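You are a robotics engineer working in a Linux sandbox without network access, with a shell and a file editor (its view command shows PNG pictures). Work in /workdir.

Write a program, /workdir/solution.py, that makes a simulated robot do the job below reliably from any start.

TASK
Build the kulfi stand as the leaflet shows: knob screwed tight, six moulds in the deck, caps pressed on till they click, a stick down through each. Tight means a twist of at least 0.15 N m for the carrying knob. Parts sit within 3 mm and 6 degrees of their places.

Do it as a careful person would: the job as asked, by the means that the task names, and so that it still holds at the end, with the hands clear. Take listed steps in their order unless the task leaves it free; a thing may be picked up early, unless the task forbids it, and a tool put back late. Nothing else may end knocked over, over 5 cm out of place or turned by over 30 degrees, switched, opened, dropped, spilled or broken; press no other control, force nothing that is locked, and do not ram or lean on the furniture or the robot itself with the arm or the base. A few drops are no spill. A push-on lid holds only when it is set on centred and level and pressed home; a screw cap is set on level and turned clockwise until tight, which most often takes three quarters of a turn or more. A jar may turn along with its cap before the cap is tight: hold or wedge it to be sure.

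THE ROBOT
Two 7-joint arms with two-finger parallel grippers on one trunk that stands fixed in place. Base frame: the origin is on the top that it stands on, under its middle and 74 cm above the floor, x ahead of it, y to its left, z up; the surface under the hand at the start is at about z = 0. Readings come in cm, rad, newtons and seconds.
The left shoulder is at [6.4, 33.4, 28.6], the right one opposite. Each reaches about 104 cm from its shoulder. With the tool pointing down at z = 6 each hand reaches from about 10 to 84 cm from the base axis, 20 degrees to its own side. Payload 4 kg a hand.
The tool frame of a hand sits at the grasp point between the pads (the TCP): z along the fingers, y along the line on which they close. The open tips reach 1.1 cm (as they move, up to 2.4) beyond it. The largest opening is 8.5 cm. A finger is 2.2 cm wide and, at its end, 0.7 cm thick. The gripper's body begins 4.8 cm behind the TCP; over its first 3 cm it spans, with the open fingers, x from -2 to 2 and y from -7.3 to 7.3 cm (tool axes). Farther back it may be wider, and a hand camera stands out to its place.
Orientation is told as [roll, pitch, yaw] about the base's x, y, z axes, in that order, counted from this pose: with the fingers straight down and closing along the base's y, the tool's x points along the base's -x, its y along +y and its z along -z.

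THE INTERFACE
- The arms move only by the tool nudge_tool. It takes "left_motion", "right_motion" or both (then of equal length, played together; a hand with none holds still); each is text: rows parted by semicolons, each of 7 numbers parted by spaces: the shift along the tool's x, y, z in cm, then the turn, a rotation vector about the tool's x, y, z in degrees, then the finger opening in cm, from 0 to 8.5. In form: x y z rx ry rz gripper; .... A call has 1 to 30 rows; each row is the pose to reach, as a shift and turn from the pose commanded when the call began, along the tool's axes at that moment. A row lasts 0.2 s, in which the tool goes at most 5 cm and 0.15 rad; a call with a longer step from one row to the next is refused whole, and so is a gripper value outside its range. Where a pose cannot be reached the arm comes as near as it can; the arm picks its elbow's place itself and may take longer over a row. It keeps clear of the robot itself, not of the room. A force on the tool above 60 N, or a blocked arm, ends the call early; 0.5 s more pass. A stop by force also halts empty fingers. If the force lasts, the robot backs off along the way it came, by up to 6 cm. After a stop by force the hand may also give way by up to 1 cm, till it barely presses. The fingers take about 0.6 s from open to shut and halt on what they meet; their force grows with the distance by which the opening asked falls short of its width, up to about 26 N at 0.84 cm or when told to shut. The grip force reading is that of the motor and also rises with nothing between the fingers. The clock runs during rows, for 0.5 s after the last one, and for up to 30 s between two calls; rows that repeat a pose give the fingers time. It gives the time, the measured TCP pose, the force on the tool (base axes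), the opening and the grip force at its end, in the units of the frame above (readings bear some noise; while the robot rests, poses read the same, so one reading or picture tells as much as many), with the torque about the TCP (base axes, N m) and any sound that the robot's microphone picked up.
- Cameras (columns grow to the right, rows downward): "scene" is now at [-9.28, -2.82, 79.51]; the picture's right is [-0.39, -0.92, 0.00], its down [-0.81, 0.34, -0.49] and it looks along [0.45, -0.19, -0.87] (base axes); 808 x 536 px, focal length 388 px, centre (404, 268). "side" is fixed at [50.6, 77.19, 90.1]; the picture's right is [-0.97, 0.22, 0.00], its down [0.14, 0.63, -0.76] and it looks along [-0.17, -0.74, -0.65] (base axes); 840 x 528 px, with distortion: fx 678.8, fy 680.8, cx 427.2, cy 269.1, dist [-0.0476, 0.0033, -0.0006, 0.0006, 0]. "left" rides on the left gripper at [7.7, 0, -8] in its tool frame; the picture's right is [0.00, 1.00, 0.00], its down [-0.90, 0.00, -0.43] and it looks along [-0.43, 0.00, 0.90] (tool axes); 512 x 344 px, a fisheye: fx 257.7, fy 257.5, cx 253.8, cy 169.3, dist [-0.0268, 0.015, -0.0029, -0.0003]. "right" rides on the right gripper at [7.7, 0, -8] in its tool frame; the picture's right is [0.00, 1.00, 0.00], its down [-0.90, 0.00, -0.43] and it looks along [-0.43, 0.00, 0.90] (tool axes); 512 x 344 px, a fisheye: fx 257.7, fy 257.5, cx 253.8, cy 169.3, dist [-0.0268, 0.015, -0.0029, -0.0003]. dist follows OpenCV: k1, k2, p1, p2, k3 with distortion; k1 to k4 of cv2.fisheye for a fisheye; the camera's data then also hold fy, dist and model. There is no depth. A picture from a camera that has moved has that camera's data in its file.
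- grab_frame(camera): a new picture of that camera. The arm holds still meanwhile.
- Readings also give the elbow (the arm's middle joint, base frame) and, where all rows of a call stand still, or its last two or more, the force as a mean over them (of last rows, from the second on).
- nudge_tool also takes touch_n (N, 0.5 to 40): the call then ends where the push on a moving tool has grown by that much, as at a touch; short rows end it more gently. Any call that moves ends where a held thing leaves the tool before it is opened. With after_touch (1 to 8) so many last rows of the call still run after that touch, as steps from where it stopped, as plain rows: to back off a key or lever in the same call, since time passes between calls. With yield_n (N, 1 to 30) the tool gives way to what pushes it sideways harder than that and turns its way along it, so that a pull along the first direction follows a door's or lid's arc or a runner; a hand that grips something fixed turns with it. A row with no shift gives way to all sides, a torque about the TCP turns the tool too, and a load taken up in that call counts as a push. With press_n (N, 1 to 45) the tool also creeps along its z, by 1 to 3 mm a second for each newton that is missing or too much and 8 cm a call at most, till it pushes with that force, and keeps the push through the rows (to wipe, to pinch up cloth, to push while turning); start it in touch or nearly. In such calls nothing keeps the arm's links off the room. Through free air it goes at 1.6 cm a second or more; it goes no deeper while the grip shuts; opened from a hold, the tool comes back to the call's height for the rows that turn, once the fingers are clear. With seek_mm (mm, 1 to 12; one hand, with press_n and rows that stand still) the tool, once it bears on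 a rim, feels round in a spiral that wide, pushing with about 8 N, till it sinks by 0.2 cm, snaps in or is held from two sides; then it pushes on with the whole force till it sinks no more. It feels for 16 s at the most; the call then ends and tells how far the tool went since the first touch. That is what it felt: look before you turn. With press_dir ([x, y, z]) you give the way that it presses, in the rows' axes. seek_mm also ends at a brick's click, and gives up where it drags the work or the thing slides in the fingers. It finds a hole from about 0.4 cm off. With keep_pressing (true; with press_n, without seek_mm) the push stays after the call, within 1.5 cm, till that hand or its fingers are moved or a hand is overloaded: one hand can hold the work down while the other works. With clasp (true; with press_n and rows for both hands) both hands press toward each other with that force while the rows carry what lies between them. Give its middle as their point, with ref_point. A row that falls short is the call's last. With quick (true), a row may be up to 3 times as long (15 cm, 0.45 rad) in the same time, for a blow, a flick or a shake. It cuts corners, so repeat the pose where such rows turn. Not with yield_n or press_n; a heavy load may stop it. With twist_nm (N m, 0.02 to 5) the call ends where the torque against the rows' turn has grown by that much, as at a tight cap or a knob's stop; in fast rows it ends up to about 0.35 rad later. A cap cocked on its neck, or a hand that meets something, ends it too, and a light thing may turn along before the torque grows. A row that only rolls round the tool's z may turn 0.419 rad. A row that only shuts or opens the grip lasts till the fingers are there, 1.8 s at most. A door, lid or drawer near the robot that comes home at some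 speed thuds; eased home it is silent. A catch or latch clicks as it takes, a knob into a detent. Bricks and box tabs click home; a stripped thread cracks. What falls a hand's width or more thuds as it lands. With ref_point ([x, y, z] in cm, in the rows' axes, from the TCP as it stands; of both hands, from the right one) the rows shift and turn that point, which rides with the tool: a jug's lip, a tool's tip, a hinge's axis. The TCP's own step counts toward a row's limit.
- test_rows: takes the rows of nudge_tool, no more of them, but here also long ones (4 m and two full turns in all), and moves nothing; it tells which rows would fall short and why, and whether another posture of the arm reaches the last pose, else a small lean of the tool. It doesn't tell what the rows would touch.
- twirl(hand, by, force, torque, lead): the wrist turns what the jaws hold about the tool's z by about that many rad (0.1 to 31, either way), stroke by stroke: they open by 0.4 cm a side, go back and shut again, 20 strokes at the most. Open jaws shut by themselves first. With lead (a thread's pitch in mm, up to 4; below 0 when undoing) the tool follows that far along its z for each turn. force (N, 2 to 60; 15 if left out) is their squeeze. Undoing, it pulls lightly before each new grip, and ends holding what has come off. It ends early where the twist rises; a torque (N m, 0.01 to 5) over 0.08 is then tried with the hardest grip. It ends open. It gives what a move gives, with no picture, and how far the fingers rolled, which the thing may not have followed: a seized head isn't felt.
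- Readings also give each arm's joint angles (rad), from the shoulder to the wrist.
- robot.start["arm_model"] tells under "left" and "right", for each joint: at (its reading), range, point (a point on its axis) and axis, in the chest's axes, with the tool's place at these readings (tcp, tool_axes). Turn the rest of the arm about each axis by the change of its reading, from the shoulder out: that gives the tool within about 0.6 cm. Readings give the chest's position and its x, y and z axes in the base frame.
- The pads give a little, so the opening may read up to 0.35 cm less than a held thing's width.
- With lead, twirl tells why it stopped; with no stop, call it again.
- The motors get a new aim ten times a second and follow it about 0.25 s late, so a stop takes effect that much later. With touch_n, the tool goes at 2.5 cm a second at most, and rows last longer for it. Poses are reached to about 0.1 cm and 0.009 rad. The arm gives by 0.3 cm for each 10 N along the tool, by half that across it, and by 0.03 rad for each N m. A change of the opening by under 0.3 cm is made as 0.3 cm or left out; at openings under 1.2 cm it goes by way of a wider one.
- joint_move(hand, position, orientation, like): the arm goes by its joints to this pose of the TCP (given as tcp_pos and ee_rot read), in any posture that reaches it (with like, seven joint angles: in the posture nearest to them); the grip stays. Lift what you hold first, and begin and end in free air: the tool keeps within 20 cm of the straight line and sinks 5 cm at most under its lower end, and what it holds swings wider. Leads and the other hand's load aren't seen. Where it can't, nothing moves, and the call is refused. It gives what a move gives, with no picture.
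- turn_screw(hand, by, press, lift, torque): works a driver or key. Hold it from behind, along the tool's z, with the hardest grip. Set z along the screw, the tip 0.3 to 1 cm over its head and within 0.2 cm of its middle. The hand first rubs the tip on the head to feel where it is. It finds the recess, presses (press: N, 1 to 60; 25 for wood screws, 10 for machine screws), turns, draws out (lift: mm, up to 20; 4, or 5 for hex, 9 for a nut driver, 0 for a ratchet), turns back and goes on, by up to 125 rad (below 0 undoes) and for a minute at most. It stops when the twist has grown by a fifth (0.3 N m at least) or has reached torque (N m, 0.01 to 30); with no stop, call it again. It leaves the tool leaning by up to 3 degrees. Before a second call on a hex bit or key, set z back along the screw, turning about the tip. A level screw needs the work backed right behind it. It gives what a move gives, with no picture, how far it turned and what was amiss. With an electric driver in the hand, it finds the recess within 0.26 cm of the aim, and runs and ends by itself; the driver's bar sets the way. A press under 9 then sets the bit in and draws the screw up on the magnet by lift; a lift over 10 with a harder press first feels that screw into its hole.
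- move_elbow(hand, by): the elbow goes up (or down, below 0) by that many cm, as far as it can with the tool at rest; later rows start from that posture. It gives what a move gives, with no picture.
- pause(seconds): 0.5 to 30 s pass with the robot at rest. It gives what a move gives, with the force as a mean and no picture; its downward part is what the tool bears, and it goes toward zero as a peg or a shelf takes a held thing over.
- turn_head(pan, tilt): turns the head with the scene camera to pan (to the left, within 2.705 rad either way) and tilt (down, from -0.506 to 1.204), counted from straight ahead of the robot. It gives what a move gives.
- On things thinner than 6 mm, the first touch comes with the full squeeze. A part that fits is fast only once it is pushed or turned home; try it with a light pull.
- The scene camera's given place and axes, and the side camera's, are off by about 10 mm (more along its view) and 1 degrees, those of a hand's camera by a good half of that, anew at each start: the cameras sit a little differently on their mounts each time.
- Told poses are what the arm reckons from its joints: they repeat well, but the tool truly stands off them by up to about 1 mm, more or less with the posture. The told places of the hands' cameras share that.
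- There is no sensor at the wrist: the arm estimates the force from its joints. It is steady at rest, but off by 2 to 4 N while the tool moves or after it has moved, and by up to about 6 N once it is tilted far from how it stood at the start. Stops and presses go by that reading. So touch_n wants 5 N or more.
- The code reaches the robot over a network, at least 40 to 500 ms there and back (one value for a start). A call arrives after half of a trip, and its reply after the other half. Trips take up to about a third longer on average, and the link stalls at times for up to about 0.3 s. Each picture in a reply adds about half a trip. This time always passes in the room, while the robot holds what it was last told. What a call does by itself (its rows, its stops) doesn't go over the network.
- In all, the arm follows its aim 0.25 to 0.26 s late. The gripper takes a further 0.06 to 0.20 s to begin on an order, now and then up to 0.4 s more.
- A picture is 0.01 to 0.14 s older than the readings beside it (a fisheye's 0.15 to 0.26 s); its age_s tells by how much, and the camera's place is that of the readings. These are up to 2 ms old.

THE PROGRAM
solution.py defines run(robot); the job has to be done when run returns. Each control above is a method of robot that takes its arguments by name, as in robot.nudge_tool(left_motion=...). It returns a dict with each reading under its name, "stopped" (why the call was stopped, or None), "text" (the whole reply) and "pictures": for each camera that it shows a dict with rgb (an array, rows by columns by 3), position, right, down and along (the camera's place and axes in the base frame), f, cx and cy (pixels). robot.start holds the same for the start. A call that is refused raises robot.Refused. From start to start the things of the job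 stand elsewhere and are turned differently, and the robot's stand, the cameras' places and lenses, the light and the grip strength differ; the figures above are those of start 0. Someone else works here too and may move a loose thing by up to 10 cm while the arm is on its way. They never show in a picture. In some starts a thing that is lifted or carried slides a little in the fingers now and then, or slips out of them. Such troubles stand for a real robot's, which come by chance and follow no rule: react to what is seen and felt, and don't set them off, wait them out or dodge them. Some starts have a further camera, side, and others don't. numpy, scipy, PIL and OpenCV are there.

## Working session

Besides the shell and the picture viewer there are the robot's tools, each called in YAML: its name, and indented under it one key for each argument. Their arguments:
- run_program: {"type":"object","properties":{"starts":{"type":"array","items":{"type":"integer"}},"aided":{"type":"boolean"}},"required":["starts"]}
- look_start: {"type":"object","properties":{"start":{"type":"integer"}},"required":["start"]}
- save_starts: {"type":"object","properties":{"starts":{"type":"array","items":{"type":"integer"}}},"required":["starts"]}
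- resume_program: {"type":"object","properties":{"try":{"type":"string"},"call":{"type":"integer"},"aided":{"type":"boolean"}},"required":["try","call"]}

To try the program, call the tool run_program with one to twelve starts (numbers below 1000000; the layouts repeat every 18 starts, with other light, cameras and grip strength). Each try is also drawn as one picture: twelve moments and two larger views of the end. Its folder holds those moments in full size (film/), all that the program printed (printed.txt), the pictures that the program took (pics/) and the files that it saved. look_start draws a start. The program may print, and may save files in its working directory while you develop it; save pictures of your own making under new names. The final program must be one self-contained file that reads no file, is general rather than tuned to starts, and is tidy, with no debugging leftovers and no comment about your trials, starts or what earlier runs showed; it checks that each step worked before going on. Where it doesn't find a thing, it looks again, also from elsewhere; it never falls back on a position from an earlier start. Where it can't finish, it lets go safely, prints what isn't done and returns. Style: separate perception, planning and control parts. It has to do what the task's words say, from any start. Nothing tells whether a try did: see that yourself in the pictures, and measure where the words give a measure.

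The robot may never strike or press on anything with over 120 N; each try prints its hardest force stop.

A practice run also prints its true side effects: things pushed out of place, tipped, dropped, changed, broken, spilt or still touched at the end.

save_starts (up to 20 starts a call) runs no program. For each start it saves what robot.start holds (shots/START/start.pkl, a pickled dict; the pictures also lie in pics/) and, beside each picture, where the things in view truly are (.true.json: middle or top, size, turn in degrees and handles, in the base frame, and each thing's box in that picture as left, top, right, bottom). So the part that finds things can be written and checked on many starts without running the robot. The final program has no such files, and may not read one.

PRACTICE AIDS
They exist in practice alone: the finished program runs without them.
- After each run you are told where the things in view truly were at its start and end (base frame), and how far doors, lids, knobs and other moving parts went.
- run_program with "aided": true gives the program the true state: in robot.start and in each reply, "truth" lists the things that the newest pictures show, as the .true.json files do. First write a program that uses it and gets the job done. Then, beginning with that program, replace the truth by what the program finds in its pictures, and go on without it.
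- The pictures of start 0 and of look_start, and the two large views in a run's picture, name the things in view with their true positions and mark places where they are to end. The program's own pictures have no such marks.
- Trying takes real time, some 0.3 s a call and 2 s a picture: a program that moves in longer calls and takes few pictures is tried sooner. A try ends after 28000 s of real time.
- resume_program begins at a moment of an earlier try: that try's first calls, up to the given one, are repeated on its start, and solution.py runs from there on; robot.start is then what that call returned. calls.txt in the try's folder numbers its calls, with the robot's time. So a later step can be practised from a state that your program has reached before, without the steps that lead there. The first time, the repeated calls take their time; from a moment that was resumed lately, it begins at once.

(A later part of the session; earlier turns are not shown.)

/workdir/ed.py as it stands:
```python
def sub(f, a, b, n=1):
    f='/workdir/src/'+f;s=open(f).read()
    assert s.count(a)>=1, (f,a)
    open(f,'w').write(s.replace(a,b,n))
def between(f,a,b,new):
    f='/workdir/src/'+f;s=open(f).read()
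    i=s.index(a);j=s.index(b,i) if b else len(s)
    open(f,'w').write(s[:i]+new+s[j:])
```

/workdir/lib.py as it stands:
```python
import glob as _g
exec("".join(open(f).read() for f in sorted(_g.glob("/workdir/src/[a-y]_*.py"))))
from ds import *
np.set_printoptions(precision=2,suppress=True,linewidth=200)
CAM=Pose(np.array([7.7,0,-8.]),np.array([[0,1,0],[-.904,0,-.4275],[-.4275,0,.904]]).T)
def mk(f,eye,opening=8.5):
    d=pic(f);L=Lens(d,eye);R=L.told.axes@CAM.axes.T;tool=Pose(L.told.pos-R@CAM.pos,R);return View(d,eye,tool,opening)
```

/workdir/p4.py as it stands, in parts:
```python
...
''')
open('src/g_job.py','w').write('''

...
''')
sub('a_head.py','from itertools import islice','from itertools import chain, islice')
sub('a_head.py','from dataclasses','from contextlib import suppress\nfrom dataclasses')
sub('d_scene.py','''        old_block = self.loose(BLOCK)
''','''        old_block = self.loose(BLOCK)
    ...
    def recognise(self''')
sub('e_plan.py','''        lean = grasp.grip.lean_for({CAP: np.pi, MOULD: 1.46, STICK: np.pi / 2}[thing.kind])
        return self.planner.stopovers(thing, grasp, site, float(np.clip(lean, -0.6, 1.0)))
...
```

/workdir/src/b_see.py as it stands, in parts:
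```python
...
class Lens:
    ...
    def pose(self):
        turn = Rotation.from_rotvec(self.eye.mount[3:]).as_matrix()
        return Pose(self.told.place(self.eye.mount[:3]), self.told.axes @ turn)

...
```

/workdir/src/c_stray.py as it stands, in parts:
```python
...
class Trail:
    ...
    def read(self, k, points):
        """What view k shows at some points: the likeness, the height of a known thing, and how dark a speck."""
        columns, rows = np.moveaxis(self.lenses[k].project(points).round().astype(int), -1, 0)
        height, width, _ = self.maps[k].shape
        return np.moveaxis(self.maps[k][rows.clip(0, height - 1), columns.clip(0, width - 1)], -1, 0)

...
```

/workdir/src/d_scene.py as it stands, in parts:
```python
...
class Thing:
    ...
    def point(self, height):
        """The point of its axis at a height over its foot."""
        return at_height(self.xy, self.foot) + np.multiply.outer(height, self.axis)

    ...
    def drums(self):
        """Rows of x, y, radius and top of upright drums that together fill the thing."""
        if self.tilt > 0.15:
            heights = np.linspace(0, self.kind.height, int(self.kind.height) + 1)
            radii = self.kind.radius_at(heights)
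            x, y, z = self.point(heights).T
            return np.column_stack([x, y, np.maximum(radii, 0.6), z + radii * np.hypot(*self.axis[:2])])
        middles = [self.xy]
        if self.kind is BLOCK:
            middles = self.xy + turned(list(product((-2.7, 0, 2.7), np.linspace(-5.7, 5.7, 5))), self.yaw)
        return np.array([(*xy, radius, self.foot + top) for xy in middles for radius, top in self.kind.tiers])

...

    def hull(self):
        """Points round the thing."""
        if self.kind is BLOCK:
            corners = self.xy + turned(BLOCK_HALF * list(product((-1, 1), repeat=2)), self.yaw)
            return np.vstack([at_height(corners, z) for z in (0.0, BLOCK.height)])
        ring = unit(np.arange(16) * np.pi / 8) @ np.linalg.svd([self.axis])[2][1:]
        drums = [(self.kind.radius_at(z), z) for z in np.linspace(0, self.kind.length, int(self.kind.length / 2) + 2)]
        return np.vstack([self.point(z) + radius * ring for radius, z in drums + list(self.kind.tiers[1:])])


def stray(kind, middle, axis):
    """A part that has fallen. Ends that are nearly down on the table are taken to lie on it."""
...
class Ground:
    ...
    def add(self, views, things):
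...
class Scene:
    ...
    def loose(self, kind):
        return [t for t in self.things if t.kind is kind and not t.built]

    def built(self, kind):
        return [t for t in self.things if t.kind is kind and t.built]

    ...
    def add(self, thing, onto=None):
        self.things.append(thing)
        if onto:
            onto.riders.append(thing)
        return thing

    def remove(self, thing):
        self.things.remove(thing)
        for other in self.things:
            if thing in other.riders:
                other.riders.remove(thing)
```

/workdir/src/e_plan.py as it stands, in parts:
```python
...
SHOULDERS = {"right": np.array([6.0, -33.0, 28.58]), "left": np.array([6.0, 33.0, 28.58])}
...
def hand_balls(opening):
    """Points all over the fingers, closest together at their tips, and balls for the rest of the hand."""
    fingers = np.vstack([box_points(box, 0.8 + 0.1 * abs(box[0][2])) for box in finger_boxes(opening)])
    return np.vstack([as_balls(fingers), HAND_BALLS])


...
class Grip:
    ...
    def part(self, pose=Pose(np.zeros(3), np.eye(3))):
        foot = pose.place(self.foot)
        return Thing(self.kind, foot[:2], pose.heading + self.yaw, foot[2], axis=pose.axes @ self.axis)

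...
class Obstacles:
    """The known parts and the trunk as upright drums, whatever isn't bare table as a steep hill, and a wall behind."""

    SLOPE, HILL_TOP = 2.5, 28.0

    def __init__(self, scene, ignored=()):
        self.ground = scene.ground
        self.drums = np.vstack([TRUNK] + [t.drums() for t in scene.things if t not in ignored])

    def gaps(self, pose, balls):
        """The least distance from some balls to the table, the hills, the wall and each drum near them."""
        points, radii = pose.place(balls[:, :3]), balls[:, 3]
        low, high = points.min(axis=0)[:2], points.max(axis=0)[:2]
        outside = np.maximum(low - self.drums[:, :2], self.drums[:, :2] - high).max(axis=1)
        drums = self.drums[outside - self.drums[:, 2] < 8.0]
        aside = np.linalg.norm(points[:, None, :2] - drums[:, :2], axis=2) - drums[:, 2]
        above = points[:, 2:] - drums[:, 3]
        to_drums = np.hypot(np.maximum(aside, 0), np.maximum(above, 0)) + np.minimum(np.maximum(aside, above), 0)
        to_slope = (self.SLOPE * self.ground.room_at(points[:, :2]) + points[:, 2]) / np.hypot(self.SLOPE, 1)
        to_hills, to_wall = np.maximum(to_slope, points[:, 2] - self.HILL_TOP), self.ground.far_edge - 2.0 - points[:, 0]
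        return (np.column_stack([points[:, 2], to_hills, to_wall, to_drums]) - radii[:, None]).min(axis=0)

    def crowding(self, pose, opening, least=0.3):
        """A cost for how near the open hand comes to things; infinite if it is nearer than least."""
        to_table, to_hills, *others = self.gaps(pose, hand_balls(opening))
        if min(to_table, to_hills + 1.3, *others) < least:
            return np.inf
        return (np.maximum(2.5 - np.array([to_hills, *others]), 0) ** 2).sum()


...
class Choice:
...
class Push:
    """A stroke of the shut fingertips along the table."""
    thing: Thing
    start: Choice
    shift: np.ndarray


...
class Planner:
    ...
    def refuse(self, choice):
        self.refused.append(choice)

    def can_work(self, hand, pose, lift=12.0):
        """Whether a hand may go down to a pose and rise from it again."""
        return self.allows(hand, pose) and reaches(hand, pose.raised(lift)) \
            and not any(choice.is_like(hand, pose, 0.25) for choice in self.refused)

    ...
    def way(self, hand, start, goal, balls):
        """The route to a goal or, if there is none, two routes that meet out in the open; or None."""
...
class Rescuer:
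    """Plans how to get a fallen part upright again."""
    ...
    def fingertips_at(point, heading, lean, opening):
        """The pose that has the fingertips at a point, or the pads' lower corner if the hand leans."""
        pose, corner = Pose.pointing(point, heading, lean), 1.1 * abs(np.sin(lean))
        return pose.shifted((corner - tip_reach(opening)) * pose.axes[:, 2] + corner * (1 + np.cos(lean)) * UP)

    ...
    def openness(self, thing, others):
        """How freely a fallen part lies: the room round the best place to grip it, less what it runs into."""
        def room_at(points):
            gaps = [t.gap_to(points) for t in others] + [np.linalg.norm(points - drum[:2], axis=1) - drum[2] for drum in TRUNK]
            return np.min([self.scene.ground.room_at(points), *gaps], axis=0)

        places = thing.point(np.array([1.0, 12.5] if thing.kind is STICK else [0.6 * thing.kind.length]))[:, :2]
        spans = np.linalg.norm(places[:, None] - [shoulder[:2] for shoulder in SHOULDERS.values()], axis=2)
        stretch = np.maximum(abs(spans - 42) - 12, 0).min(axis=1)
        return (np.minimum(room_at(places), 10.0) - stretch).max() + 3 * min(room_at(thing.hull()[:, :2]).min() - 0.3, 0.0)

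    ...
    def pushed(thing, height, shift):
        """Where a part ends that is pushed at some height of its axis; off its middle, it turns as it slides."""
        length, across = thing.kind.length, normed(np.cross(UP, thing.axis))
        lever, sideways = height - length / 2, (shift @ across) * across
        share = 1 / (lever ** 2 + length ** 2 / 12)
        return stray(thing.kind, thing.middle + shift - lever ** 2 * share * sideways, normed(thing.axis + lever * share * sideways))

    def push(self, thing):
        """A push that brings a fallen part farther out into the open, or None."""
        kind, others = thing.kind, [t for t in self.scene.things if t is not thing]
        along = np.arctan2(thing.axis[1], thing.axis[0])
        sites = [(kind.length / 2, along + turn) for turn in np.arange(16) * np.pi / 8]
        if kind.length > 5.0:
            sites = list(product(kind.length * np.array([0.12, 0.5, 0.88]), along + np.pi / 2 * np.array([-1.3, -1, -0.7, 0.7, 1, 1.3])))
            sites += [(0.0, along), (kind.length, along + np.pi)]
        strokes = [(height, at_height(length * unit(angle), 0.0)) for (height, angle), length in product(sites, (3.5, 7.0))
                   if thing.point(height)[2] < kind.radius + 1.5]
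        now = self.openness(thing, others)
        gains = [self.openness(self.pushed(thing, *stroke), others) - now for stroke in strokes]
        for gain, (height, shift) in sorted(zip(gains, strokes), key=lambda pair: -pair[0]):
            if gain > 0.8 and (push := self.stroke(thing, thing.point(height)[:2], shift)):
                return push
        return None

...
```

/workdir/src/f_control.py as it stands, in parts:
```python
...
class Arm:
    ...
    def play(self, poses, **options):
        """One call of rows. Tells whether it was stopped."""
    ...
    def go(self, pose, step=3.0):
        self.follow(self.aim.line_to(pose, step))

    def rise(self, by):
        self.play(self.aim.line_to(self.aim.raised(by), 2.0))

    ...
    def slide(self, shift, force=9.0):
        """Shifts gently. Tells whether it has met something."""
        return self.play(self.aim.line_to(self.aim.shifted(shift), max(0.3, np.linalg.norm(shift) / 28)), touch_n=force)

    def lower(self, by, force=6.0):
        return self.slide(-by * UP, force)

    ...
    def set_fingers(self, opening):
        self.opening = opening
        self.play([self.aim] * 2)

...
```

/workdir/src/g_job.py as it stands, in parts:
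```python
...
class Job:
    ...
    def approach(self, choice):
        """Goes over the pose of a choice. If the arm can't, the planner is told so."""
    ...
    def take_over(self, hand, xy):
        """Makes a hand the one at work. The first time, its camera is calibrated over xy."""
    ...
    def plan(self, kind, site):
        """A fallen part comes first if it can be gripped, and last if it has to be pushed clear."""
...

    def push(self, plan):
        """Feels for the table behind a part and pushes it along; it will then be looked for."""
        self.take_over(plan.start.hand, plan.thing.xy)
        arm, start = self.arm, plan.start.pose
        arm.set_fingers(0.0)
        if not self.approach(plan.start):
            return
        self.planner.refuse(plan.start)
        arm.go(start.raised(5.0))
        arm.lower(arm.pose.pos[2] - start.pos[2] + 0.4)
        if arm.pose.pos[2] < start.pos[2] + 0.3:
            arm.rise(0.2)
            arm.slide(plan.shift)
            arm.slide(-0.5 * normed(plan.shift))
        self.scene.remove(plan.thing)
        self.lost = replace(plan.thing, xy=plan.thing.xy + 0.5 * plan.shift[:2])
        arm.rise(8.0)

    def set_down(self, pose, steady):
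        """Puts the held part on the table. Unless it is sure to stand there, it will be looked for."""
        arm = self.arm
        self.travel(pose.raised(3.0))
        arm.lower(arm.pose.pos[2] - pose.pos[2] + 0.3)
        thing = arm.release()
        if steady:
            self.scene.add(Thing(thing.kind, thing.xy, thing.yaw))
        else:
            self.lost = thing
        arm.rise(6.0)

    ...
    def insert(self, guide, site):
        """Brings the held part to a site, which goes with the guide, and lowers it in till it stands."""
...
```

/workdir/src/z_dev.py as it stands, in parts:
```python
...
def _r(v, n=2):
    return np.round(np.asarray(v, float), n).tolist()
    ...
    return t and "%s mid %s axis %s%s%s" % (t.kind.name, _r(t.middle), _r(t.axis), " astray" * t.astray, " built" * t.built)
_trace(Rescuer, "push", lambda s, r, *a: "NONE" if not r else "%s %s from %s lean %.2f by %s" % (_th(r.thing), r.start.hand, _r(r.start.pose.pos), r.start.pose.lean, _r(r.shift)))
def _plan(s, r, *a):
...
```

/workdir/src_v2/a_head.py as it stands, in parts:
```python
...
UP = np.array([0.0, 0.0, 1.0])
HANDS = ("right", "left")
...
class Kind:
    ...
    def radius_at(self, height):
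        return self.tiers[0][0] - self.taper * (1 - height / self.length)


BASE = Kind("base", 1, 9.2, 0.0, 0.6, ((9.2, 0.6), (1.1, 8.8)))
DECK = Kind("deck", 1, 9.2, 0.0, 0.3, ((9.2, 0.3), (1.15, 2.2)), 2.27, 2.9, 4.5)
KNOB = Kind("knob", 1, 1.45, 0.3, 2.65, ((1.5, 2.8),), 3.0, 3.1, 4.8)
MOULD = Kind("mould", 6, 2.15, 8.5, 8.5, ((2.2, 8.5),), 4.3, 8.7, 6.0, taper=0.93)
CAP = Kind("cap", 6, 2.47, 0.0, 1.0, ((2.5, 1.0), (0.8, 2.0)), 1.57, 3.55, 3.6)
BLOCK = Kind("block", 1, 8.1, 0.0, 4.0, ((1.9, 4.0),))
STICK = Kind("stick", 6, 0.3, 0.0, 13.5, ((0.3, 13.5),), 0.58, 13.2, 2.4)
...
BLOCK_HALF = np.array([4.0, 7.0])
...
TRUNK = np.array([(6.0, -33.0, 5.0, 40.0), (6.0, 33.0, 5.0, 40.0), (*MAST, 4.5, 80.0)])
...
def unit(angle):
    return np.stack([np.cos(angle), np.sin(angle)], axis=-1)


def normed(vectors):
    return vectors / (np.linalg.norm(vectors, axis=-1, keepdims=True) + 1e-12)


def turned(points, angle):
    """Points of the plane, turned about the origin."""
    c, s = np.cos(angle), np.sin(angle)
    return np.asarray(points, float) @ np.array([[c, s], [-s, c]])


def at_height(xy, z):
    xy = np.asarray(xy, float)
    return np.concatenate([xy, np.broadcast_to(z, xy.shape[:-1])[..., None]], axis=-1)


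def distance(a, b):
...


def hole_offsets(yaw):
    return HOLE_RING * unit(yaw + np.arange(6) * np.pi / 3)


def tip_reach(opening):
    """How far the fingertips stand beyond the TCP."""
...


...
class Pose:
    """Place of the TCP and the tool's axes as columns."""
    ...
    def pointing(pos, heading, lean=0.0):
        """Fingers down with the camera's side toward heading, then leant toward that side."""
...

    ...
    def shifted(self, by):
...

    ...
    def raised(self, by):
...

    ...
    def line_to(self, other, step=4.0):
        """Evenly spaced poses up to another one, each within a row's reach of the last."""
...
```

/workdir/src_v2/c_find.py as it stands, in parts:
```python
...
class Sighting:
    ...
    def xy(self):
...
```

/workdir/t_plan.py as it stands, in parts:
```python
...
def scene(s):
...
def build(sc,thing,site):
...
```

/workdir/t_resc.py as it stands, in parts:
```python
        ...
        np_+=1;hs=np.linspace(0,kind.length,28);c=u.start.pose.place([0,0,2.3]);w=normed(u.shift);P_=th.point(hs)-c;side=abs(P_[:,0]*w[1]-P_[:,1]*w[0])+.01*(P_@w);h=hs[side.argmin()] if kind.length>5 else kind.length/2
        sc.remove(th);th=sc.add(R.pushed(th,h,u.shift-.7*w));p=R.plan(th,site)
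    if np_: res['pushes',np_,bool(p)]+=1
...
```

```bash
cd /workdir && cat > t_push.py <<'E'
from t_plan import *
s=int(sys.argv[1]);kind={k.name:k for k in (MOULD,CAP,STICK,KNOB)}[sys.argv[2]];x,y,ax,ay=eval(sys.argv[3]);n=int(sys.argv[4])
sc=scene(s);P=Planner(sc);R=Rescuer(P);base=sc.loose(BASE)[0]
for k in (DECK,KNOB,MOULD,CAP,STICK):
    for i in range(k.count if k is not kind else n):
        t=sc.loose(k)[0];sc.remove(t);build(sc,t,base.xy+(hole_offsets(0)[i] if k.count>1 else 0))
    if k is kind: break
sc.remove(sc.loose(kind)[0]);th=sc.add(stray(kind,np.array([x,y,1.5 if kind is KNOB else .3]),normed(np.array([ax,ay,0.]))))
print([(t.kind.name,t.xy.round()) for t in sc.things if not t.built and t.kind is not STICK])
others=[t for t in sc.things if t is not th];now=R.openness(th,others);_s=R.stroke
def st(thing,c,sh):
    r=_s(thing,c,sh);print('contact',c.round(1),'shift',sh.round(1),bool(r),r and (r.start.hand,r.start.pose.lean));return None
R.stroke=st;_o=R.openness
def op(t,o): r=_o(t,o);print('%.1f'%(r-now),end=' ');return r
R.openness=op;R.push(th)
E
python t_push.py 2 stick 42,-10,-.9,.4 3; python t_push.py 3 stick 40,-28,-1,0 3; python t_push.py 7 stick 41,-41,.9,-.5 3
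```

```text
[('base', array([42.,  1.])), ('block', array([ 45., -22.]))]
0.0 2.0 1.6 0.1 -4.0 -1.7 -8.3 -5.5 -8.0 -6.2 -7.2 -6.8 -7.9 -6.4 -16.2 -9.2 -21.1 -9.2 -21.6 -0.1 1.1 -3.0 -0.2 -2.3 -5.2 -11.4 -17.7 -11.3 -20.4 -7.4 -12.2 2.2 4.9 2.4 2.8 2.0 0.8 0.8 1.8 0.3 0.9 contact [37.3 -7.9] shift [-5.4 -4.4  0. ] False None
contact [37.3 -7.9] shift [-2.8 -6.4  0. ] False None
contact [37.3 -7.9] shift [-1.4 -3.2  0. ] False None
contact [37.3 -7.9] shift [-2.7 -2.2  0. ] False None
contact [ 46.7 -12.1] shift [2.7 2.2 0. ] False None
contact [37.3 -7.9] shift [ 0.2 -3.5  0. ] False None
contact [ 48.2 -12.7] shift [-6.4  2.8  0. ] False None
contact [ 46.7 -12.1] shift [5.4 4.4 0. ] False None
contact [ 42. -10.] shift [-5.4 -4.4  0. ] False None
contact [35.8 -7.3] shift [ 6.4 -2.8  0. ] False None
[('base', array([ 37., -18.])), ('block', array([ 46., -38.]))]
0.0 0.5 0.1 -2.6 -6.9 -4.8 -13.9 -8.4 -4.2 -8.1 -7.0 -5.4 -6.9 -7.3 -16.4 -10.0 -22.2 -9.8 -22.3 -4.6 -5.0 -4.9 -1.8 -3.2 -3.1 -9.6 -18.8 -9.1 -18.9 -6.5 -10.2 -0.1 1.2 1.4 3.6 2.0 -0.6 -0.1 -1.1 0.4 0.6 contact [ 34.9 -28. ] shift [-0. -7.  0.] False None
contact [ 34.9 -28. ] shift [ 1.6 -3.1  0. ] False None
contact [ 34.9 -28. ] shift [-0.  -3.5  0. ] False None
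contact [ 34.9 -28. ] shift [-3.2 -6.2  0. ] False None
[('base', array([ 41., -30.])), ('block', array([ 44., -53.]))]
0.0 2.4 2.3 2.7 4.7 2.6 1.7 -11.9 -16.1 -12.1 -20.8 -9.3 -14.5 -3.5 -3.6 -1.7 -0.3 -2.9 -1.1 -7.0 -14.0 -8.4 -19.9 -8.4 -20.6 -4.4 -5.4 -7.0 -7.6 -6.4 -7.0 3.0 3.5 2.1 -1.9 -0.4 -8.7 -0.0 2.5 1.6 -0.3 contact [ 36.5 -38.5] shift [-3.4 -6.1  0. ] False None
contact [ 45.5 -43.5] shift [5.8 3.9 0. ] False None
contact [ 45.5 -43.5] shift [2.9 2.  0. ] False None
contact [ 36.5 -38.5] shift [-1.7 -3.1  0. ] False None
contact [ 36.5 -38.5] shift [-0.1 -3.5  0. ] False None
contact [ 35.1 -37.7] shift [ 6.1 -3.4  0. ] False None
contact [ 36.5 -38.5] shift [-2.9 -2.   0. ] False None
contact [ 36.5 -38.5] shift [-5.8 -3.9  0. ] False None
contact [ 45.5 -43.5] shift [1.7 3.1 0. ] False None
contact [ 36.5 -38.5] shift [-0.3 -7.   0. ] False None
contact [ 46.9 -44.3] shift [-3.1  1.7  0. ] False None
```

```bash
cd /workdir && python - <<'E'
s=open('/workdir/t_resc.py').read()
s=s.replace("    np_=0\n","""    np_=0
    while p is None and len(sc.loose(kind))>1:
        t=[t for t in sc.loose(kind) if t is not th][0];sc.remove(t);build(sc,t,site);site=base.xy+hole_offsets(0)[len(sc.built(kind))];p=R.plan(th,site);res['later']+=bool(p)
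""")
open('/workdir/t_resc.py','w').write(s)
E
(timeout 560 python t_resc.py stick 8 0 1 2 3 4 5 6 7 8 9 > v/o1 2>&1 & (timeout 280 python t_resc.py mould 4 0 1 2 3 4 5 6 7 8 9;timeout 280 python t_resc.py stick 6 10 11 12 13 14 15 16 17) > v/o2 2>&1; wait); cat v/o1 v/o2
```

```text
2 NONE 0 [ 42. -10.   0.] [-0.9  0.4  0. ] 0 grasps base [42.  1.] open 1.5 room 14.3 (1.5, 'base')
2 NONE 0 [ 48. -10.   0.] [0.7 0.7 0. ] 0 grasps base [42.  1.] open 1.9 room 8.9 (3.0, 'base')
3 NONE 0 [ 40. -28.   0.] [-1.  0.  0.] 0 grasps base [ 37. -18.] open 1.6 room 15.6 (0.8, 'base')
5 NONE 0 [ 50. -47.   0.] [-0.1  1.   0. ] 0 grasps base [ 40. -41.] open 1.8 room 2.2 (3.0, 'base')
6 NONE 0 [ 39. -15.   0.] [0.9 0.3 0. ] 0 grasps base [36. -6.] open 2.0 room 11.4 (0.5, 'base')
6 NONE 1 [ 41. -16.   0.] [0.8 0.6 0. ] 0 grasps base [36. -6.] open 4.4 room 9.3 (2.5, 'base')
7 NONE 0 [ 41. -41.   0.] [ 0.9 -0.5  0. ] 0 grasps base [ 41. -30.] open 0.5 room 15.1 (2.3, 'base')
stick [('direct', 54), ('later', 1), ('lay', 19), ('none', 7), (('pushes', 1, False), 1), (('pushes', 1, True), 5)] time mean 0.7 max 4.9
7 NONE 0 [ 33. -21.   2.] [-0.7 -0.7  0.1] 0 grasps base [ 41. -30.] open 0.5 room 23.1 (2.0, 'base')
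8 NONE 0 [  5. -20.   2.] [-0.5  0.9  0.1] 0 grasps base [ 37. -29.] open 8.7 room 9.4 (23.7, 'base')
mould [('direct', 31), ('later', 1), ('lay', 7), ('none', 2), (('pushes', 1, True), 4)] time mean 0.8 max 9.0
11 NONE 0 [ 52. -21.   0.] [0.1 1.  0. ] 0 grasps base [ 40. -21.] open 3.4 room 3.0 (3.0, 'base')
14 NONE 0 [ 39. -35.   0.] [ 1.  -0.2  0. ] 0 grasps base [ 41. -25.] open 1.7 room 16.4 (0.5, 'base')
16 NONE 0 [ 45. -30.   0.] [ 1.  -0.3  0. ] 0 grasps base [ 41. -14.] open 4.8 room 9.8 (2.9, 'block')
17 NONE 0 [49. -6.  0.] [-0.5 -0.9  0. ] 0 grasps base [42.  0.] open 2.3 room 6.1 (0.8, 'base')
stick [('direct', 34), ('later', 0), ('lay', 10), ('none', 4), (('pushes', 1, True), 2)] time mean 0.9 max 9.7
```

```bash
cd /workdir && cat >> t_push.py <<'E'
print()
for h,sg in ((0.,1),(kind.length,-1)):
  contact=th.point(h)[:2];way=sg*normed(th.axis*(1-UP));before,after=Obstacles(sc),Obstacles(sc,[th])
  for lean,turn in product((0,.25,-.25,.5,-.5),(1.57,-1.57)):
    st=R.fingertips_at(at_height(contact,.15)-1.6*way,np.arctan2(way[1],way[0])+turn,lean,0.)
    def g(o,p): x=o.gaps(p,hand_balls(0.));return '%d:%.1f'%(min(x.argmin(),3),x.min())
    print(h,lean,turn,g(before,st),[g(after,st.shifted(k*way)) for k in (2.5,5,7.4)],[(P.can_work(hd,st),P.can_work(hd,st.shifted(7*way))) for hd in HANDS].__repr__().replace('np.','').replace('True_','Y').replace('False_','-').replace('True','Y').replace('False','-'))
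E
python t_push.py 2 stick 42,-10,-.9,.4 5 | tail -21;
```

```text
0.0 0 1.57 3:-0.0 ['3:-0.1', '3:-0.1', '3:-1.1'] [(Y, Y), (Y, Y)]
0.0 0 -1.57 3:-0.1 ['3:-0.0', '3:-0.7', '3:-1.1'] [(Y, Y), (Y, Y)]
0.0 0.25 1.57 3:-0.1 ['3:-0.4', '3:-0.9', '3:-2.3'] [(Y, Y), (Y, Y)]
0.0 0.25 -1.57 3:-0.4 ['3:-0.4', '3:-0.4', '3:-0.0'] [(Y, -), (Y, Y)]
0.0 -0.25 1.57 3:-0.4 ['3:-0.4', '3:-0.4', '3:-0.0'] [(Y, -), (Y, Y)]
0.0 -0.25 -1.57 3:-0.1 ['3:-1.1', '3:-2.2', '3:-2.3'] [(Y, Y), (Y, Y)]
0.0 0.5 1.57 3:-1.2 ['3:-2.0', '3:-1.7', '3:-2.2'] [(Y, -), (Y, Y)]
0.0 0.5 -1.57 3:-0.9 ['3:-0.9', '3:-0.9', '3:-0.3'] [(Y, -), (-, Y)]
0.0 -0.5 1.57 3:-0.9 ['3:-0.9', '3:-0.9', '3:-0.3'] [(Y, Y), (-, Y)]
0.0 -0.5 -1.57 3:-1.2 ['3:-2.0', '3:-4.3', '3:-4.6'] [(Y, Y), (Y, Y)]
13.5 0 1.57 3:-1.9 ['3:-2.0', '3:-1.3', '3:-1.2'] [(Y, Y), (Y, Y)]
13.5 0 -1.57 3:-1.2 ['3:-1.2', '3:-1.3', '3:-1.2'] [(Y, Y), (Y, Y)]
13.5 0.25 1.57 3:-0.4 ['3:-1.7', '3:-1.6', '3:-0.3'] [(-, -), (Y, Y)]
13.5 0.25 -1.57 3:-2.3 ['3:-3.8', '3:-2.9', '3:-2.1'] [(-, Y), (Y, Y)]
13.5 -0.25 1.57 3:-2.3 ['3:-3.8', '3:-3.3', '3:-2.1'] [(Y, Y), (Y, Y)]
13.5 -0.25 -1.57 3:-0.3 ['3:-0.4', '3:-0.4', '3:-0.3'] [(-, -), (Y, Y)]
13.5 0.5 1.57 3:0.0 ['3:-1.0', '3:-0.9', '3:-0.1'] [(-, -), (Y, Y)]
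13.5 0.5 -1.57 3:-2.5 ['3:-2.6', '3:-2.6', '3:-2.6'] [(-, -), (Y, Y)]
13.5 -0.5 1.57 3:-3.4 ['3:-3.0', '3:-3.4', '3:-3.5'] [(Y, Y), (Y, Y)]
13.5 -0.5 -1.57 3:0.1 ['3:-0.4', '3:-0.5', '3:-0.1'] [(-, Y), (Y, Y)]
```

```bash
cd /workdir && cat > /tmp/e9.py <<'E'
import sys; sys.path.insert(0,'/workdir')
from ed import *
# exact block
between('d_scene.py','''        middles = [self.xy]
        if self.kind is BLOCK:''','    def hull(self)','''        return np.array([(*self.xy, radius, self.foot + top) for radius, top in self.kind.tiers])

    def gap_to(self, xy):
        """How far places of the table are from its outline; below 0 inside it."""
        if self.kind is BLOCK:
            beyond = abs(turned(xy - self.xy, -self.yaw)) - BLOCK_HALF
            return np.linalg.norm(np.maximum(beyond, 0), axis=-1) + np.minimum(beyond.max(axis=-1), 0)
        drums = self.drums()
        return (np.linalg.norm(np.asarray(xy)[..., None, :] - drums[:, :2], axis=-1) - drums[:, 2]).min(axis=-1)

''')
sub('d_scene.py','"""Rows of x, y, radius and top of upright drums that together fill the thing."""','"""Rows of x, y, radius and top of upright drums that together fill a round thing."""')
sub('a_head.py','((1.9, 4.0),))','((8.1, 4.0),))')
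sub('e_plan.py','''        self.drums = np.vstack([TRUNK] + [t.drums() for t in scene.things if t not in ignored])
''','''        self.drums = np.vstack([TRUNK] + [t.drums() for t in scene.things if t not in ignored and t.kind is not BLOCK])
        self.blocks = scene.loose(BLOCK)
''')
sub('e_plan.py','''        above = points[:, 2:] - drums[:, 3]
''','''        aside = np.column_stack([aside, *(block.gap_to(points[:, :2]) - 0.1 for block in self.blocks)])
        above = points[:, 2:] - np.append(drums[:, 3], [BLOCK.height] * len(self.blocks))
''')
sub('e_plan.py','''"""The known parts and the trunk as upright drums, whatever isn't bare table as a steep hill, and a wall behind."""''','''"""The known parts and the trunk as upright bodies, whatever isn't bare table as a steep hill, and a wall behind."""''')
sub('e_plan.py','the wall and each drum near them','the wall and each body near them')
sub('e_plan.py','to_drums','to_bodies',9)
sub('e_plan.py','''    """A stroke of the shut fingertips along the table."""
    thing: Thing
    start: Choice
    shift: np.ndarray
''','''    """A level stroke of the shut fingertips: behind a part or, to drag it, on top of it."""
    thing: Thing
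    start: Choice
    shift: np.ndarray
    drag: bool
''')
between('e_plan.py','    def push(self, thing)','','''    def strokes(self, thing):
        """Ways to shift a part: the height on its axis that is touched, the shift, and whether it is dragged.

        A part on its side would roll under the fingertips, so it is only dragged lengthwise.
        """
        length, along = thing.kind.length, np.arctan2(thing.axis[1], thing.axis[0])
        if abs(thing.axis[2]) > 0.9:
            ways = list(product([length / 2], np.arange(16) * np.pi / 8, (False, True)))
        else:
            ways = [(0.0, 0.0, False), (length, np.pi, False), (1.0, np.pi, True), (length - 1.0, 0.0, True)]
            shares = (0.12, 0.5, 0.88) if length > 5.0 else (0.5,)
            ways += product(length * np.array(shares), np.pi / 2 * np.array([-1.3, -1, -0.7, 0.7, 1, 1.3]), [False])
        return [(height, at_height(far * unit(along + turn), 0.0), drag) for (height, turn, drag), far in product(ways, (3.5, 7.0, 10.0))
                if thing.point(height)[2] < thing.kind.radius + 1.5 and (far < 10.0 or turn % np.pi == 0)]

    def push(self, thing):
        """A stroke that brings a fallen part farther out into the open, or None."""
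        others, strokes = [t for t in self.scene.things if t is not thing], self.strokes(thing)
        now = self.openness(thing, others)
        gains = [self.openness(self.pushed(thing, height, shift), others) - now for height, shift, _ in strokes]
        pushes = (self.stroke(thing, *strokes[i]) for i in np.argsort(gains)[::-1] if gains[i] > 0.8)
        return next(filter(None, pushes), None)

    def stroke(self, thing, height, shift, drag):
        """How to make a stroke, if there is room for a hand at its start and along its way; else None."""
        beside = Obstacles(self.scene, [thing])
        way, contact = normed(shift), thing.point(height)
        if drag:
            top = thing.hull()[:, 2].max() if abs(thing.axis[2]) > 0.9 else contact[2] + thing.kind.radius_at(height)
            first, starts = beside, [(at_height(contact[:2], top), 0.0, 0.0)]
        else:
            reach = 0.9 + (0.0 if height % thing.kind.length == 0 else thing.kind.radius_at(height))
            first, starts = Obstacles(self.scene), [(at_height(contact[:2], 0.15) - (reach + back) * way, lean, back)
                                                    for lean, back in product(self.LEANS, (0.4, 1.0, 2.2))]
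        for (point, lean, back), turn in product(starts, np.arange(16) * np.pi / 8):
            start, whole = self.fingertips_at(point, np.arctan2(way[1], way[0]) + turn, lean, 0.0), shift + back * way
            if first.crowding(start, 0.0, 0.05) < np.inf and \\
                    all(beside.crowding(start.shifted(share * whole), 0.0, 0.05) < np.inf for share in (1.0, 0.5, 0.25, 0.75)):
                for hand in sorted(HANDS, key=lambda hand: distance(contact, SHOULDERS[hand])):
                    if self.planner.can_work(hand, start) and self.planner.can_work(hand, start.shifted(whole)):
                        return Push(thing, Choice(0.0, hand, start, None), whole, drag)
        return None
''')
between('g_job.py','    def push(self, plan)','    def set_down(','''    def push(self, plan):
        """Feels for the top of a part, or for the table behind it, and shifts it; it will then be looked for."""
        self.take_over(plan.start.hand, plan.thing.xy)
        arm, start = self.arm, plan.start.pose
        arm.set_fingers(0.0)
        if not self.approach(plan.start):
            return
        self.planner.refuse(plan.start)
        arm.go(start.raised(5.0))
        met = arm.lower(arm.pose.pos[2] - start.pos[2] + (1.4 if plan.drag else 0.4))
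        if arm.pose.pos[2] < start.pos[2] + 0.4:
            if not plan.drag:
                arm.rise(0.2)
                arm.slide(plan.shift)
                arm.slide(-0.5 * normed(plan.shift))
            elif met:
                arm.play(arm.aim.line_to(arm.aim.shifted(plan.shift), 0.5), press_n=6.0)
        self.scene.remove(plan.thing)
        self.lost = replace(plan.thing, xy=plan.thing.xy + 0.5 * plan.shift[:2])
        arm.rise(8.0)

''')
sub('z_dev.py','r.start.pose.lean, _r(r.shift)))','r.start.pose.lean, _r(r.shift)) + " DRAG" * r.drag)')
E
python /tmp/e9.py; sed -i 's/th=sc.add(R.pushed(th,h,u.shift-.7\*w))/th=sc.add(R.pushed(th,h,u.shift-.7*w*(not u.drag)));res["drag"]+=u.drag/' t_resc.py; grep -n "drums()" src/*.py; (timeout 560 python t_resc.py stick 8 0 1 2 3 4 5 6 7 8 9 > v/o1 2>&1 & (timeout 280 python t_resc.py mould 4 0 1 2 3 4 5 6 7 8 9;timeout 280 python t_resc.py stick 6 10 11 12 13 14 15 16 17) > v/o2 2>&1; wait); cat v/o1 v/o2
```

```text
src/d_scene.py:82:        drums = self.drums()
src/e_plan.py:162:        self.drums = np.vstack([TRUNK] + [t.drums() for t in scene.things if t not in ignored and t.kind is not BLOCK])
2 NONE 0 [ 48. -10.   0.] [0.7 0.7 0. ] 0 grasps base [42.  1.] open 2.4 room 8.9 (3.0, 'base')
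4 NONE 0 [ 46. -40.   0.] [1.  0.2 0. ] 0 grasps base [ 42. -30.] open 3.8 room 9.5 (1.4, 'base')
5 NONE 0 [ 50. -47.   0.] [-0.1  1.   0. ] 0 grasps base [ 40. -41.] open 1.8 room 2.2 (3.0, 'base')
6 NONE 0 [ 39. -15.   0.] [0.9 0.3 0. ] 0 grasps base [36. -6.] open 2.0 room 11.4 (0.5, 'base')
7 NONE 0 [ 41. -41.   0.] [ 0.9 -0.5  0. ] 0 grasps base [ 41. -30.] open 1.1 room 15.1 (2.3, 'base')
stick [('direct', 54), ('drag', 4), ('later', 0), ('lay', 21), ('none', 5), (('pushes', 1, True), 6), (('pushes', 2, True), 1)] time mean 0.7 max 4.3
8 NONE 0 [  5. -20.   2.] [-0.5  0.9  0.1] 0 grasps base [ 37. -29.] open 8.7 room 9.4 (23.7, 'base')
mould [('direct', 31), ('drag', 4), ('later', 1), ('lay', 8), ('none', 1), (('pushes', 1, True), 5)] time mean 0.9 max 11.5
11 NONE 0 [ 50. -29.   0.] [-0.7 -0.8  0. ] 0 grasps base [ 40. -21.] open 1.9 room 4.7 (3.2, 'base')
11 NONE 0 [ 40. -31.   0.] [ 1.  -0.2  0. ] 0 grasps base [ 40. -21.] open 1.7 room 14.3 (1.2, 'base')
14 NONE 0 [ 39. -35.   0.] [ 1.  -0.2  0. ] 0 grasps base [ 41. -25.] open 1.7 room 16.4 (0.5, 'base')
17 NONE 0 [49. -6.  0.] [-0.5 -0.9  0. ] 0 grasps base [42.  0.] open 2.8 room 6.1 (0.8, 'base')
stick [('direct', 33), ('later', 2), ('lay', 11), ('none', 4)] time mean 0.8 max 8.5
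```

```bash
cd /workdir && cat > t_push.py <<'E'
from t_plan import *
s=int(sys.argv[1]);kind={k.name:k for k in (MOULD,CAP,STICK,KNOB)}[sys.argv[2]];x,y,ax,ay=eval(sys.argv[3]);n=5
sc=scene(s);P=Planner(sc);R=Rescuer(P);base=sc.loose(BASE)[0]
for k in (DECK,KNOB,MOULD,CAP,STICK):
    for i in range(k.count if k is not kind else n):
        t=sc.loose(k)[0];sc.remove(t);build(sc,t,base.xy+(hole_offsets(0)[i] if k.count>1 else 0))
    if k is kind: break
sc.remove(sc.loose(kind)[0]);th=sc.add(stray(kind,np.array([x,y,1.5 if kind is KNOB else .3]),normed(np.array([ax,ay,0.]))))
others=[t for t in sc.things if t is not th];now=R.openness(th,others);B=Obstacles(sc,[th]);print('now %.1f'%now,'gaps',[(t.kind.name,t.gap_to(th.hull()[:,:2]).min().round(1)) for t in others if t.kind in(BASE,BLOCK)])
for h,sh,d in R.strokes(th):
    if d:
        g=R.openness(R.pushed(th,h,sh),others)-now;c=th.point(h)[:2];best=[]
        for turn in np.arange(16)*np.pi/8:
            st=R.fingertips_at(at_height(c,.6),turn,0,0.);G=[B.gaps(st.shifted(k*sh),hand_balls(0.)) for k in (0,.5,1)];G=[np.r_[x[0],x[1]+1.3,x[2:]] for x in G]
            best.append((round(min(x.min() for x in G),1),[min(int(x.argmin()),3) for x in G],round(turn,1),any(P.can_work(hd,st) for hd in HANDS)))
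        print(h,sh.round(1),'gain %.1f'%g,str(sorted(best)[-2:]).replace('np.float64','').replace('np.',''))
E
python t_push.py 14 stick 39,-35,1,-.2;python t_push.py 11 stick 40,-31,1,-.2; python t_push.py 6 stick 39,-15,.9,.3;python t_push.py 11 stick 50,-29,-.7,-.8
```

```text
now 2.4 gaps [('base', np.float64(0.7)), ('block', np.float64(2.6))]
1.0 [-3.4  0.7  0. ] gain -1.2 [((-0.1), [3, 3, 0], (4.3), True), ((0.5), [3, 0, 0], (3.9), True)]
1.0 [-6.9  1.4  0. ] gain -1.4 [((-0.1), [3, 0, 0], (4.3), True), ((0.5), [3, 0, 0], (3.9), True)]
1.0 [-9.8  2.   0. ] gain -1.7 [((-0.1), [3, 0, 0], (4.3), True), ((0.5), [3, 0, 0], (3.9), True)]
12.5 [ 3.4 -0.7  0. ] gain 1.8 [((-0.1), [3, 3, 0], (4.7), True), ((0.4), [3, 3, 0], (5.1), True)]
12.5 [ 6.9 -1.4  0. ] gain 1.6 [((-0.1), [3, 0, 0], (4.7), True), ((0.4), [3, 0, 0], (5.1), True)]
12.5 [ 9.8 -2.   0. ] gain -1.5 [((-1.0), [3, 0, 1], (1.6), True), ((-1.0), [3, 0, 1], (4.7), True)]
now 2.1 gaps [('base', np.float64(0.6)), ('block', np.float64(1.5))]
1.0 [-3.4  0.7  0. ] gain -0.4 [((-0.6), [3, 3, 0], (3.9), True), ((-0.5), [3, 3, 3], (4.3), True)]
1.0 [-6.9  1.4  0. ] gain -1.2 [((-0.6), [3, 0, 0], (3.9), True), ((-0.5), [3, 3, 0], (4.3), True)]
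1.0 [-9.8  2.   0. ] gain -0.9 [((-0.6), [3, 0, 0], (3.9), True), ((-0.5), [3, 0, 0], (4.3), True)]
12.5 [ 3.4 -0.7  0. ] gain -1.2 [((-0.3), [3, 3, 3], (1.6), True), ((-0.3), [3, 3, 3], (4.7), True)]
12.5 [ 6.9 -1.4  0. ] gain -0.1 [((-0.3), [3, 3, 1], (1.6), True), ((-0.3), [3, 3, 1], (4.7), True)]
12.5 [ 9.8 -2.   0. ] gain -6.4 [((-1.2), [3, 3, 1], (5.9), True), ((-0.8), [3, 3, 1], (2.7), True)]
now 2.1 gaps [('base', np.float64(0.2)), ('block', np.float64(7.8))]
1.0 [-3.3 -1.1  0. ] gain 0.1 [((-0.3), [3, 0, 0], (4.3), True), ((-0.3), [3, 3, 0], (4.7), True)]
1.0 [-6.6 -2.2  0. ] gain 2.1 [((-0.3), [3, 0, 0], (4.3), True), ((-0.3), [3, 0, 0], (4.7), True)]
1.0 [-9.5 -3.2  0. ] gain 4.9 [((-0.3), [3, 0, 0], (4.3), True), ((-0.3), [3, 0, 0], (4.7), True)]
12.5 [3.3 1.1 0. ] gain 0.5 [((-0.7), [3, 3, 3], (2.7), True), ((-0.0), [3, 0, 1], (5.5), True)]
12.5 [6.6 2.2 0. ] gain -7.3 [((-1.3), [3, 3, 1], (3.5), True), ((-0.7), [3, 3, 1], (2.7), True)]
12.5 [9.5 3.2 0. ] gain -14.9 [((-3.4), [3, 3, 1], (3.5), True), ((-2.7), [3, 3, 1], (3.1), True)]
now 0.6 gaps [('base', np.float64(3.3)), ('block', np.float64(-0.1))]
1.0 [2.3 2.6 0. ] gain -2.9 [((-1.5), [3, 3, 3], (3.1), False), ((-0.7), [3, 1, 1], (3.5), False)]
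1.0 [4.6 5.3 0. ] gain -9.3 [((-2.9), [3, 3, 1], (2.7), True), ((-2.2), [3, 3, 1], (3.1), False)]
1.0 [6.6 7.5 0. ] gain -16.1 [((-4.7), [3, 1, 1], (3.5), False), ((-4.0), [3, 1, 1], (3.1), False)]
12.5 [-2.3 -2.6  0. ] gain -2.1 [((-2.2), [3, 3, 3], (3.5), True), ((-2.2), [3, 3, 3], (3.9), True)]
12.5 [-4.6 -5.3  0. ] gain -2.7 [((-2.2), [3, 3, 3], (3.5), True), ((-2.2), [3, 3, 3], (3.9), True)]
12.5 [-6.6 -7.5  0. ] gain -3.0 [((-1.7), [3, 3, 3], (1.6), True), ((-1.7), [3, 3, 3], (4.7), True)]
```

```bash
cd /workdir && cat > /tmp/e10.py <<'E'
import sys; sys.path.insert(0,'/workdir')
from ed import *
sub('e_plan.py','np.maximum(abs(spans - 42) - 12, 0)','np.maximum(abs(spans - 38) - 18, 0)')
sub('e_plan.py','(1.0, np.pi, True), (length - 1.0, 0.0, True)]','(0.7, np.pi, True), (length - 0.7, 0.0, True)]')
between('e_plan.py','    def stroke(self, thing','','''    def beginnings(self, thing, height, way, drag):
        """Poses from which to make a stroke, each with how far it stands back from the part."""
        contact, kind = thing.point(height), thing.kind
        turns = np.arctan2(way[1], way[0]) + np.arange(16) * np.pi / 8
        if drag:
            contact[2] = thing.hull()[:, 2].max() if abs(thing.axis[2]) > 0.9 else contact[2] + kind.radius_at(height)
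            for lean, heading in product(self.LEANS[:3], turns):
                pose = Pose.pointing(contact, heading, lean)
                if lean == 0 or abs(pose.axes[:, 1] @ thing.axis) < 0.95:
                    yield pose.shifted(pose.axes @ [1.1 * np.sign(lean), 0.0, -tip_reach(0.0)]), 0.0
        else:
            behind = at_height(contact[:2], 0.15) - (0.9 + kind.radius_at(height) * (0 < height < kind.length)) * way
            for lean, back, heading in product(self.LEANS, (0.4, 1.0, 2.2), turns):
                yield self.fingertips_at(behind - back * way, heading, lean, 0.0), back

    def stroke(self, thing, height, shift, drag):
        """How to make a stroke, if there is room for a hand at its start and along its way; else None."""
        beside = Obstacles(self.scene, [thing])
        first = beside if drag else Obstacles(self.scene)
        for start, back in self.beginnings(thing, height, normed(shift), drag):
            whole = shift + back * normed(shift)
            if first.crowding(start, 0.0, 0.05) < np.inf and \\
                    all(beside.crowding(start.shifted(share * whole), 0.0, 0.05) < np.inf for share in (1.0, 0.5, 0.25, 0.75)):
                for hand in sorted(HANDS, key=lambda hand: distance(start.pos, SHOULDERS[hand])):
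                    if self.planner.can_work(hand, start) and self.planner.can_work(hand, start.shifted(whole)):
                        return Push(thing, Choice(0.0, hand, start, None), whole, drag)
        return None
''')
E
python /tmp/e10.py; (timeout 560 python t_resc.py stick 8 0 1 2 3 4 5 6 7 8 9 > v/o1 2>&1 & (timeout 280 python t_resc.py knob 3 0 1 2 3 4 5 6 7 8 9;timeout 280 python t_resc.py stick 6 10 11 12 13 14 15 16 17) > v/o2 2>&1; wait); cat v/o1 v/o2
```

```text
2 NONE 1 [50. -8.  0.] [0.7 0.7 0. ] 0 grasps base [42.  1.] open 3.4 room 6.4 (2.5, 'base')
4 NONE 0 [ 46. -40.   0.] [1.  0.2 0. ] 0 grasps base [ 42. -30.] open 3.8 room 9.5 (1.4, 'base')
5 NONE 0 [ 50. -47.   0.] [-0.1  1.   0. ] 0 grasps base [ 40. -41.] open 1.8 room 2.2 (3.0, 'base')
6 NONE 0 [ 39. -15.   0.] [0.9 0.3 0. ] 0 grasps base [36. -6.] open 2.0 room 11.4 (0.5, 'base')
7 NONE 0 [ 41. -41.   0.] [ 0.9 -0.5  0. ] 0 grasps base [ 41. -30.] open 1.1 room 15.1 (2.3, 'base')
stick [('direct', 54), ('drag', 7), ('later', 0), ('lay', 21), ('none', 5), (('pushes', 1, False), 1), (('pushes', 1, True), 6), (('pushes', 2, True), 1)] time mean 0.7 max 4.7
1 NONE 1 [ 23. -39.   1.] [-0.8  0.5  0. ] 0 grasps base [ 35. -20.] open 1.5 room 12.9 (3.8, 'mould')
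4 NONE 1 [ 27. -33.   1.] [-0.7  0.7  0. ] 0 grasps base [ 42. -30.] open 4.4 room 16.8 (4.6, 'mould')
5 NONE 0 [ 38. -58.   1.] [-0.2  1.   0. ] 0 grasps base [ 40. -41.] open 2.8 room 14.3 (2.7, 'block')
6 NONE 0 [39.  5.  1.] [ 0.2 -1.   0. ] 0 grasps base [36. -6.] open 2.2 room 11.2 (2.5, 'base')
7 NONE 1 [ 52. -39.   1.] [-0.9 -0.3  0. ] 0 grasps base [ 41. -30.] open 4.9 room 4.7 (5.2, 'base')
knob [('direct', 11), ('drag', 4), ('lay', 14), ('none', 5), (('pushes', 1, False), 3), (('pushes', 1, True), 6)] time mean 0.6 max 4.4
11 NONE 0 [ 50. -29.   0.] [-0.7 -0.8  0. ] 0 grasps base [ 40. -21.] open 1.9 room 4.7 (3.2, 'base')
11 NONE 0 [ 40. -31.   0.] [ 1.  -0.2  0. ] 0 grasps base [ 40. -21.] open 1.7 room 14.3 (1.2, 'base')
14 NONE 0 [ 39. -35.   0.] [ 1.  -0.2  0. ] 0 grasps base [ 41. -25.] open 2.2 room 16.4 (0.5, 'base')
17 NONE 0 [49. -6.  0.] [-0.5 -0.9  0. ] 0 grasps base [42.  0.] open 2.8 room 6.1 (0.8, 'base')
stick [('direct', 33), ('later', 2), ('lay', 11), ('none', 4)] time mean 0.8 max 7.7
```

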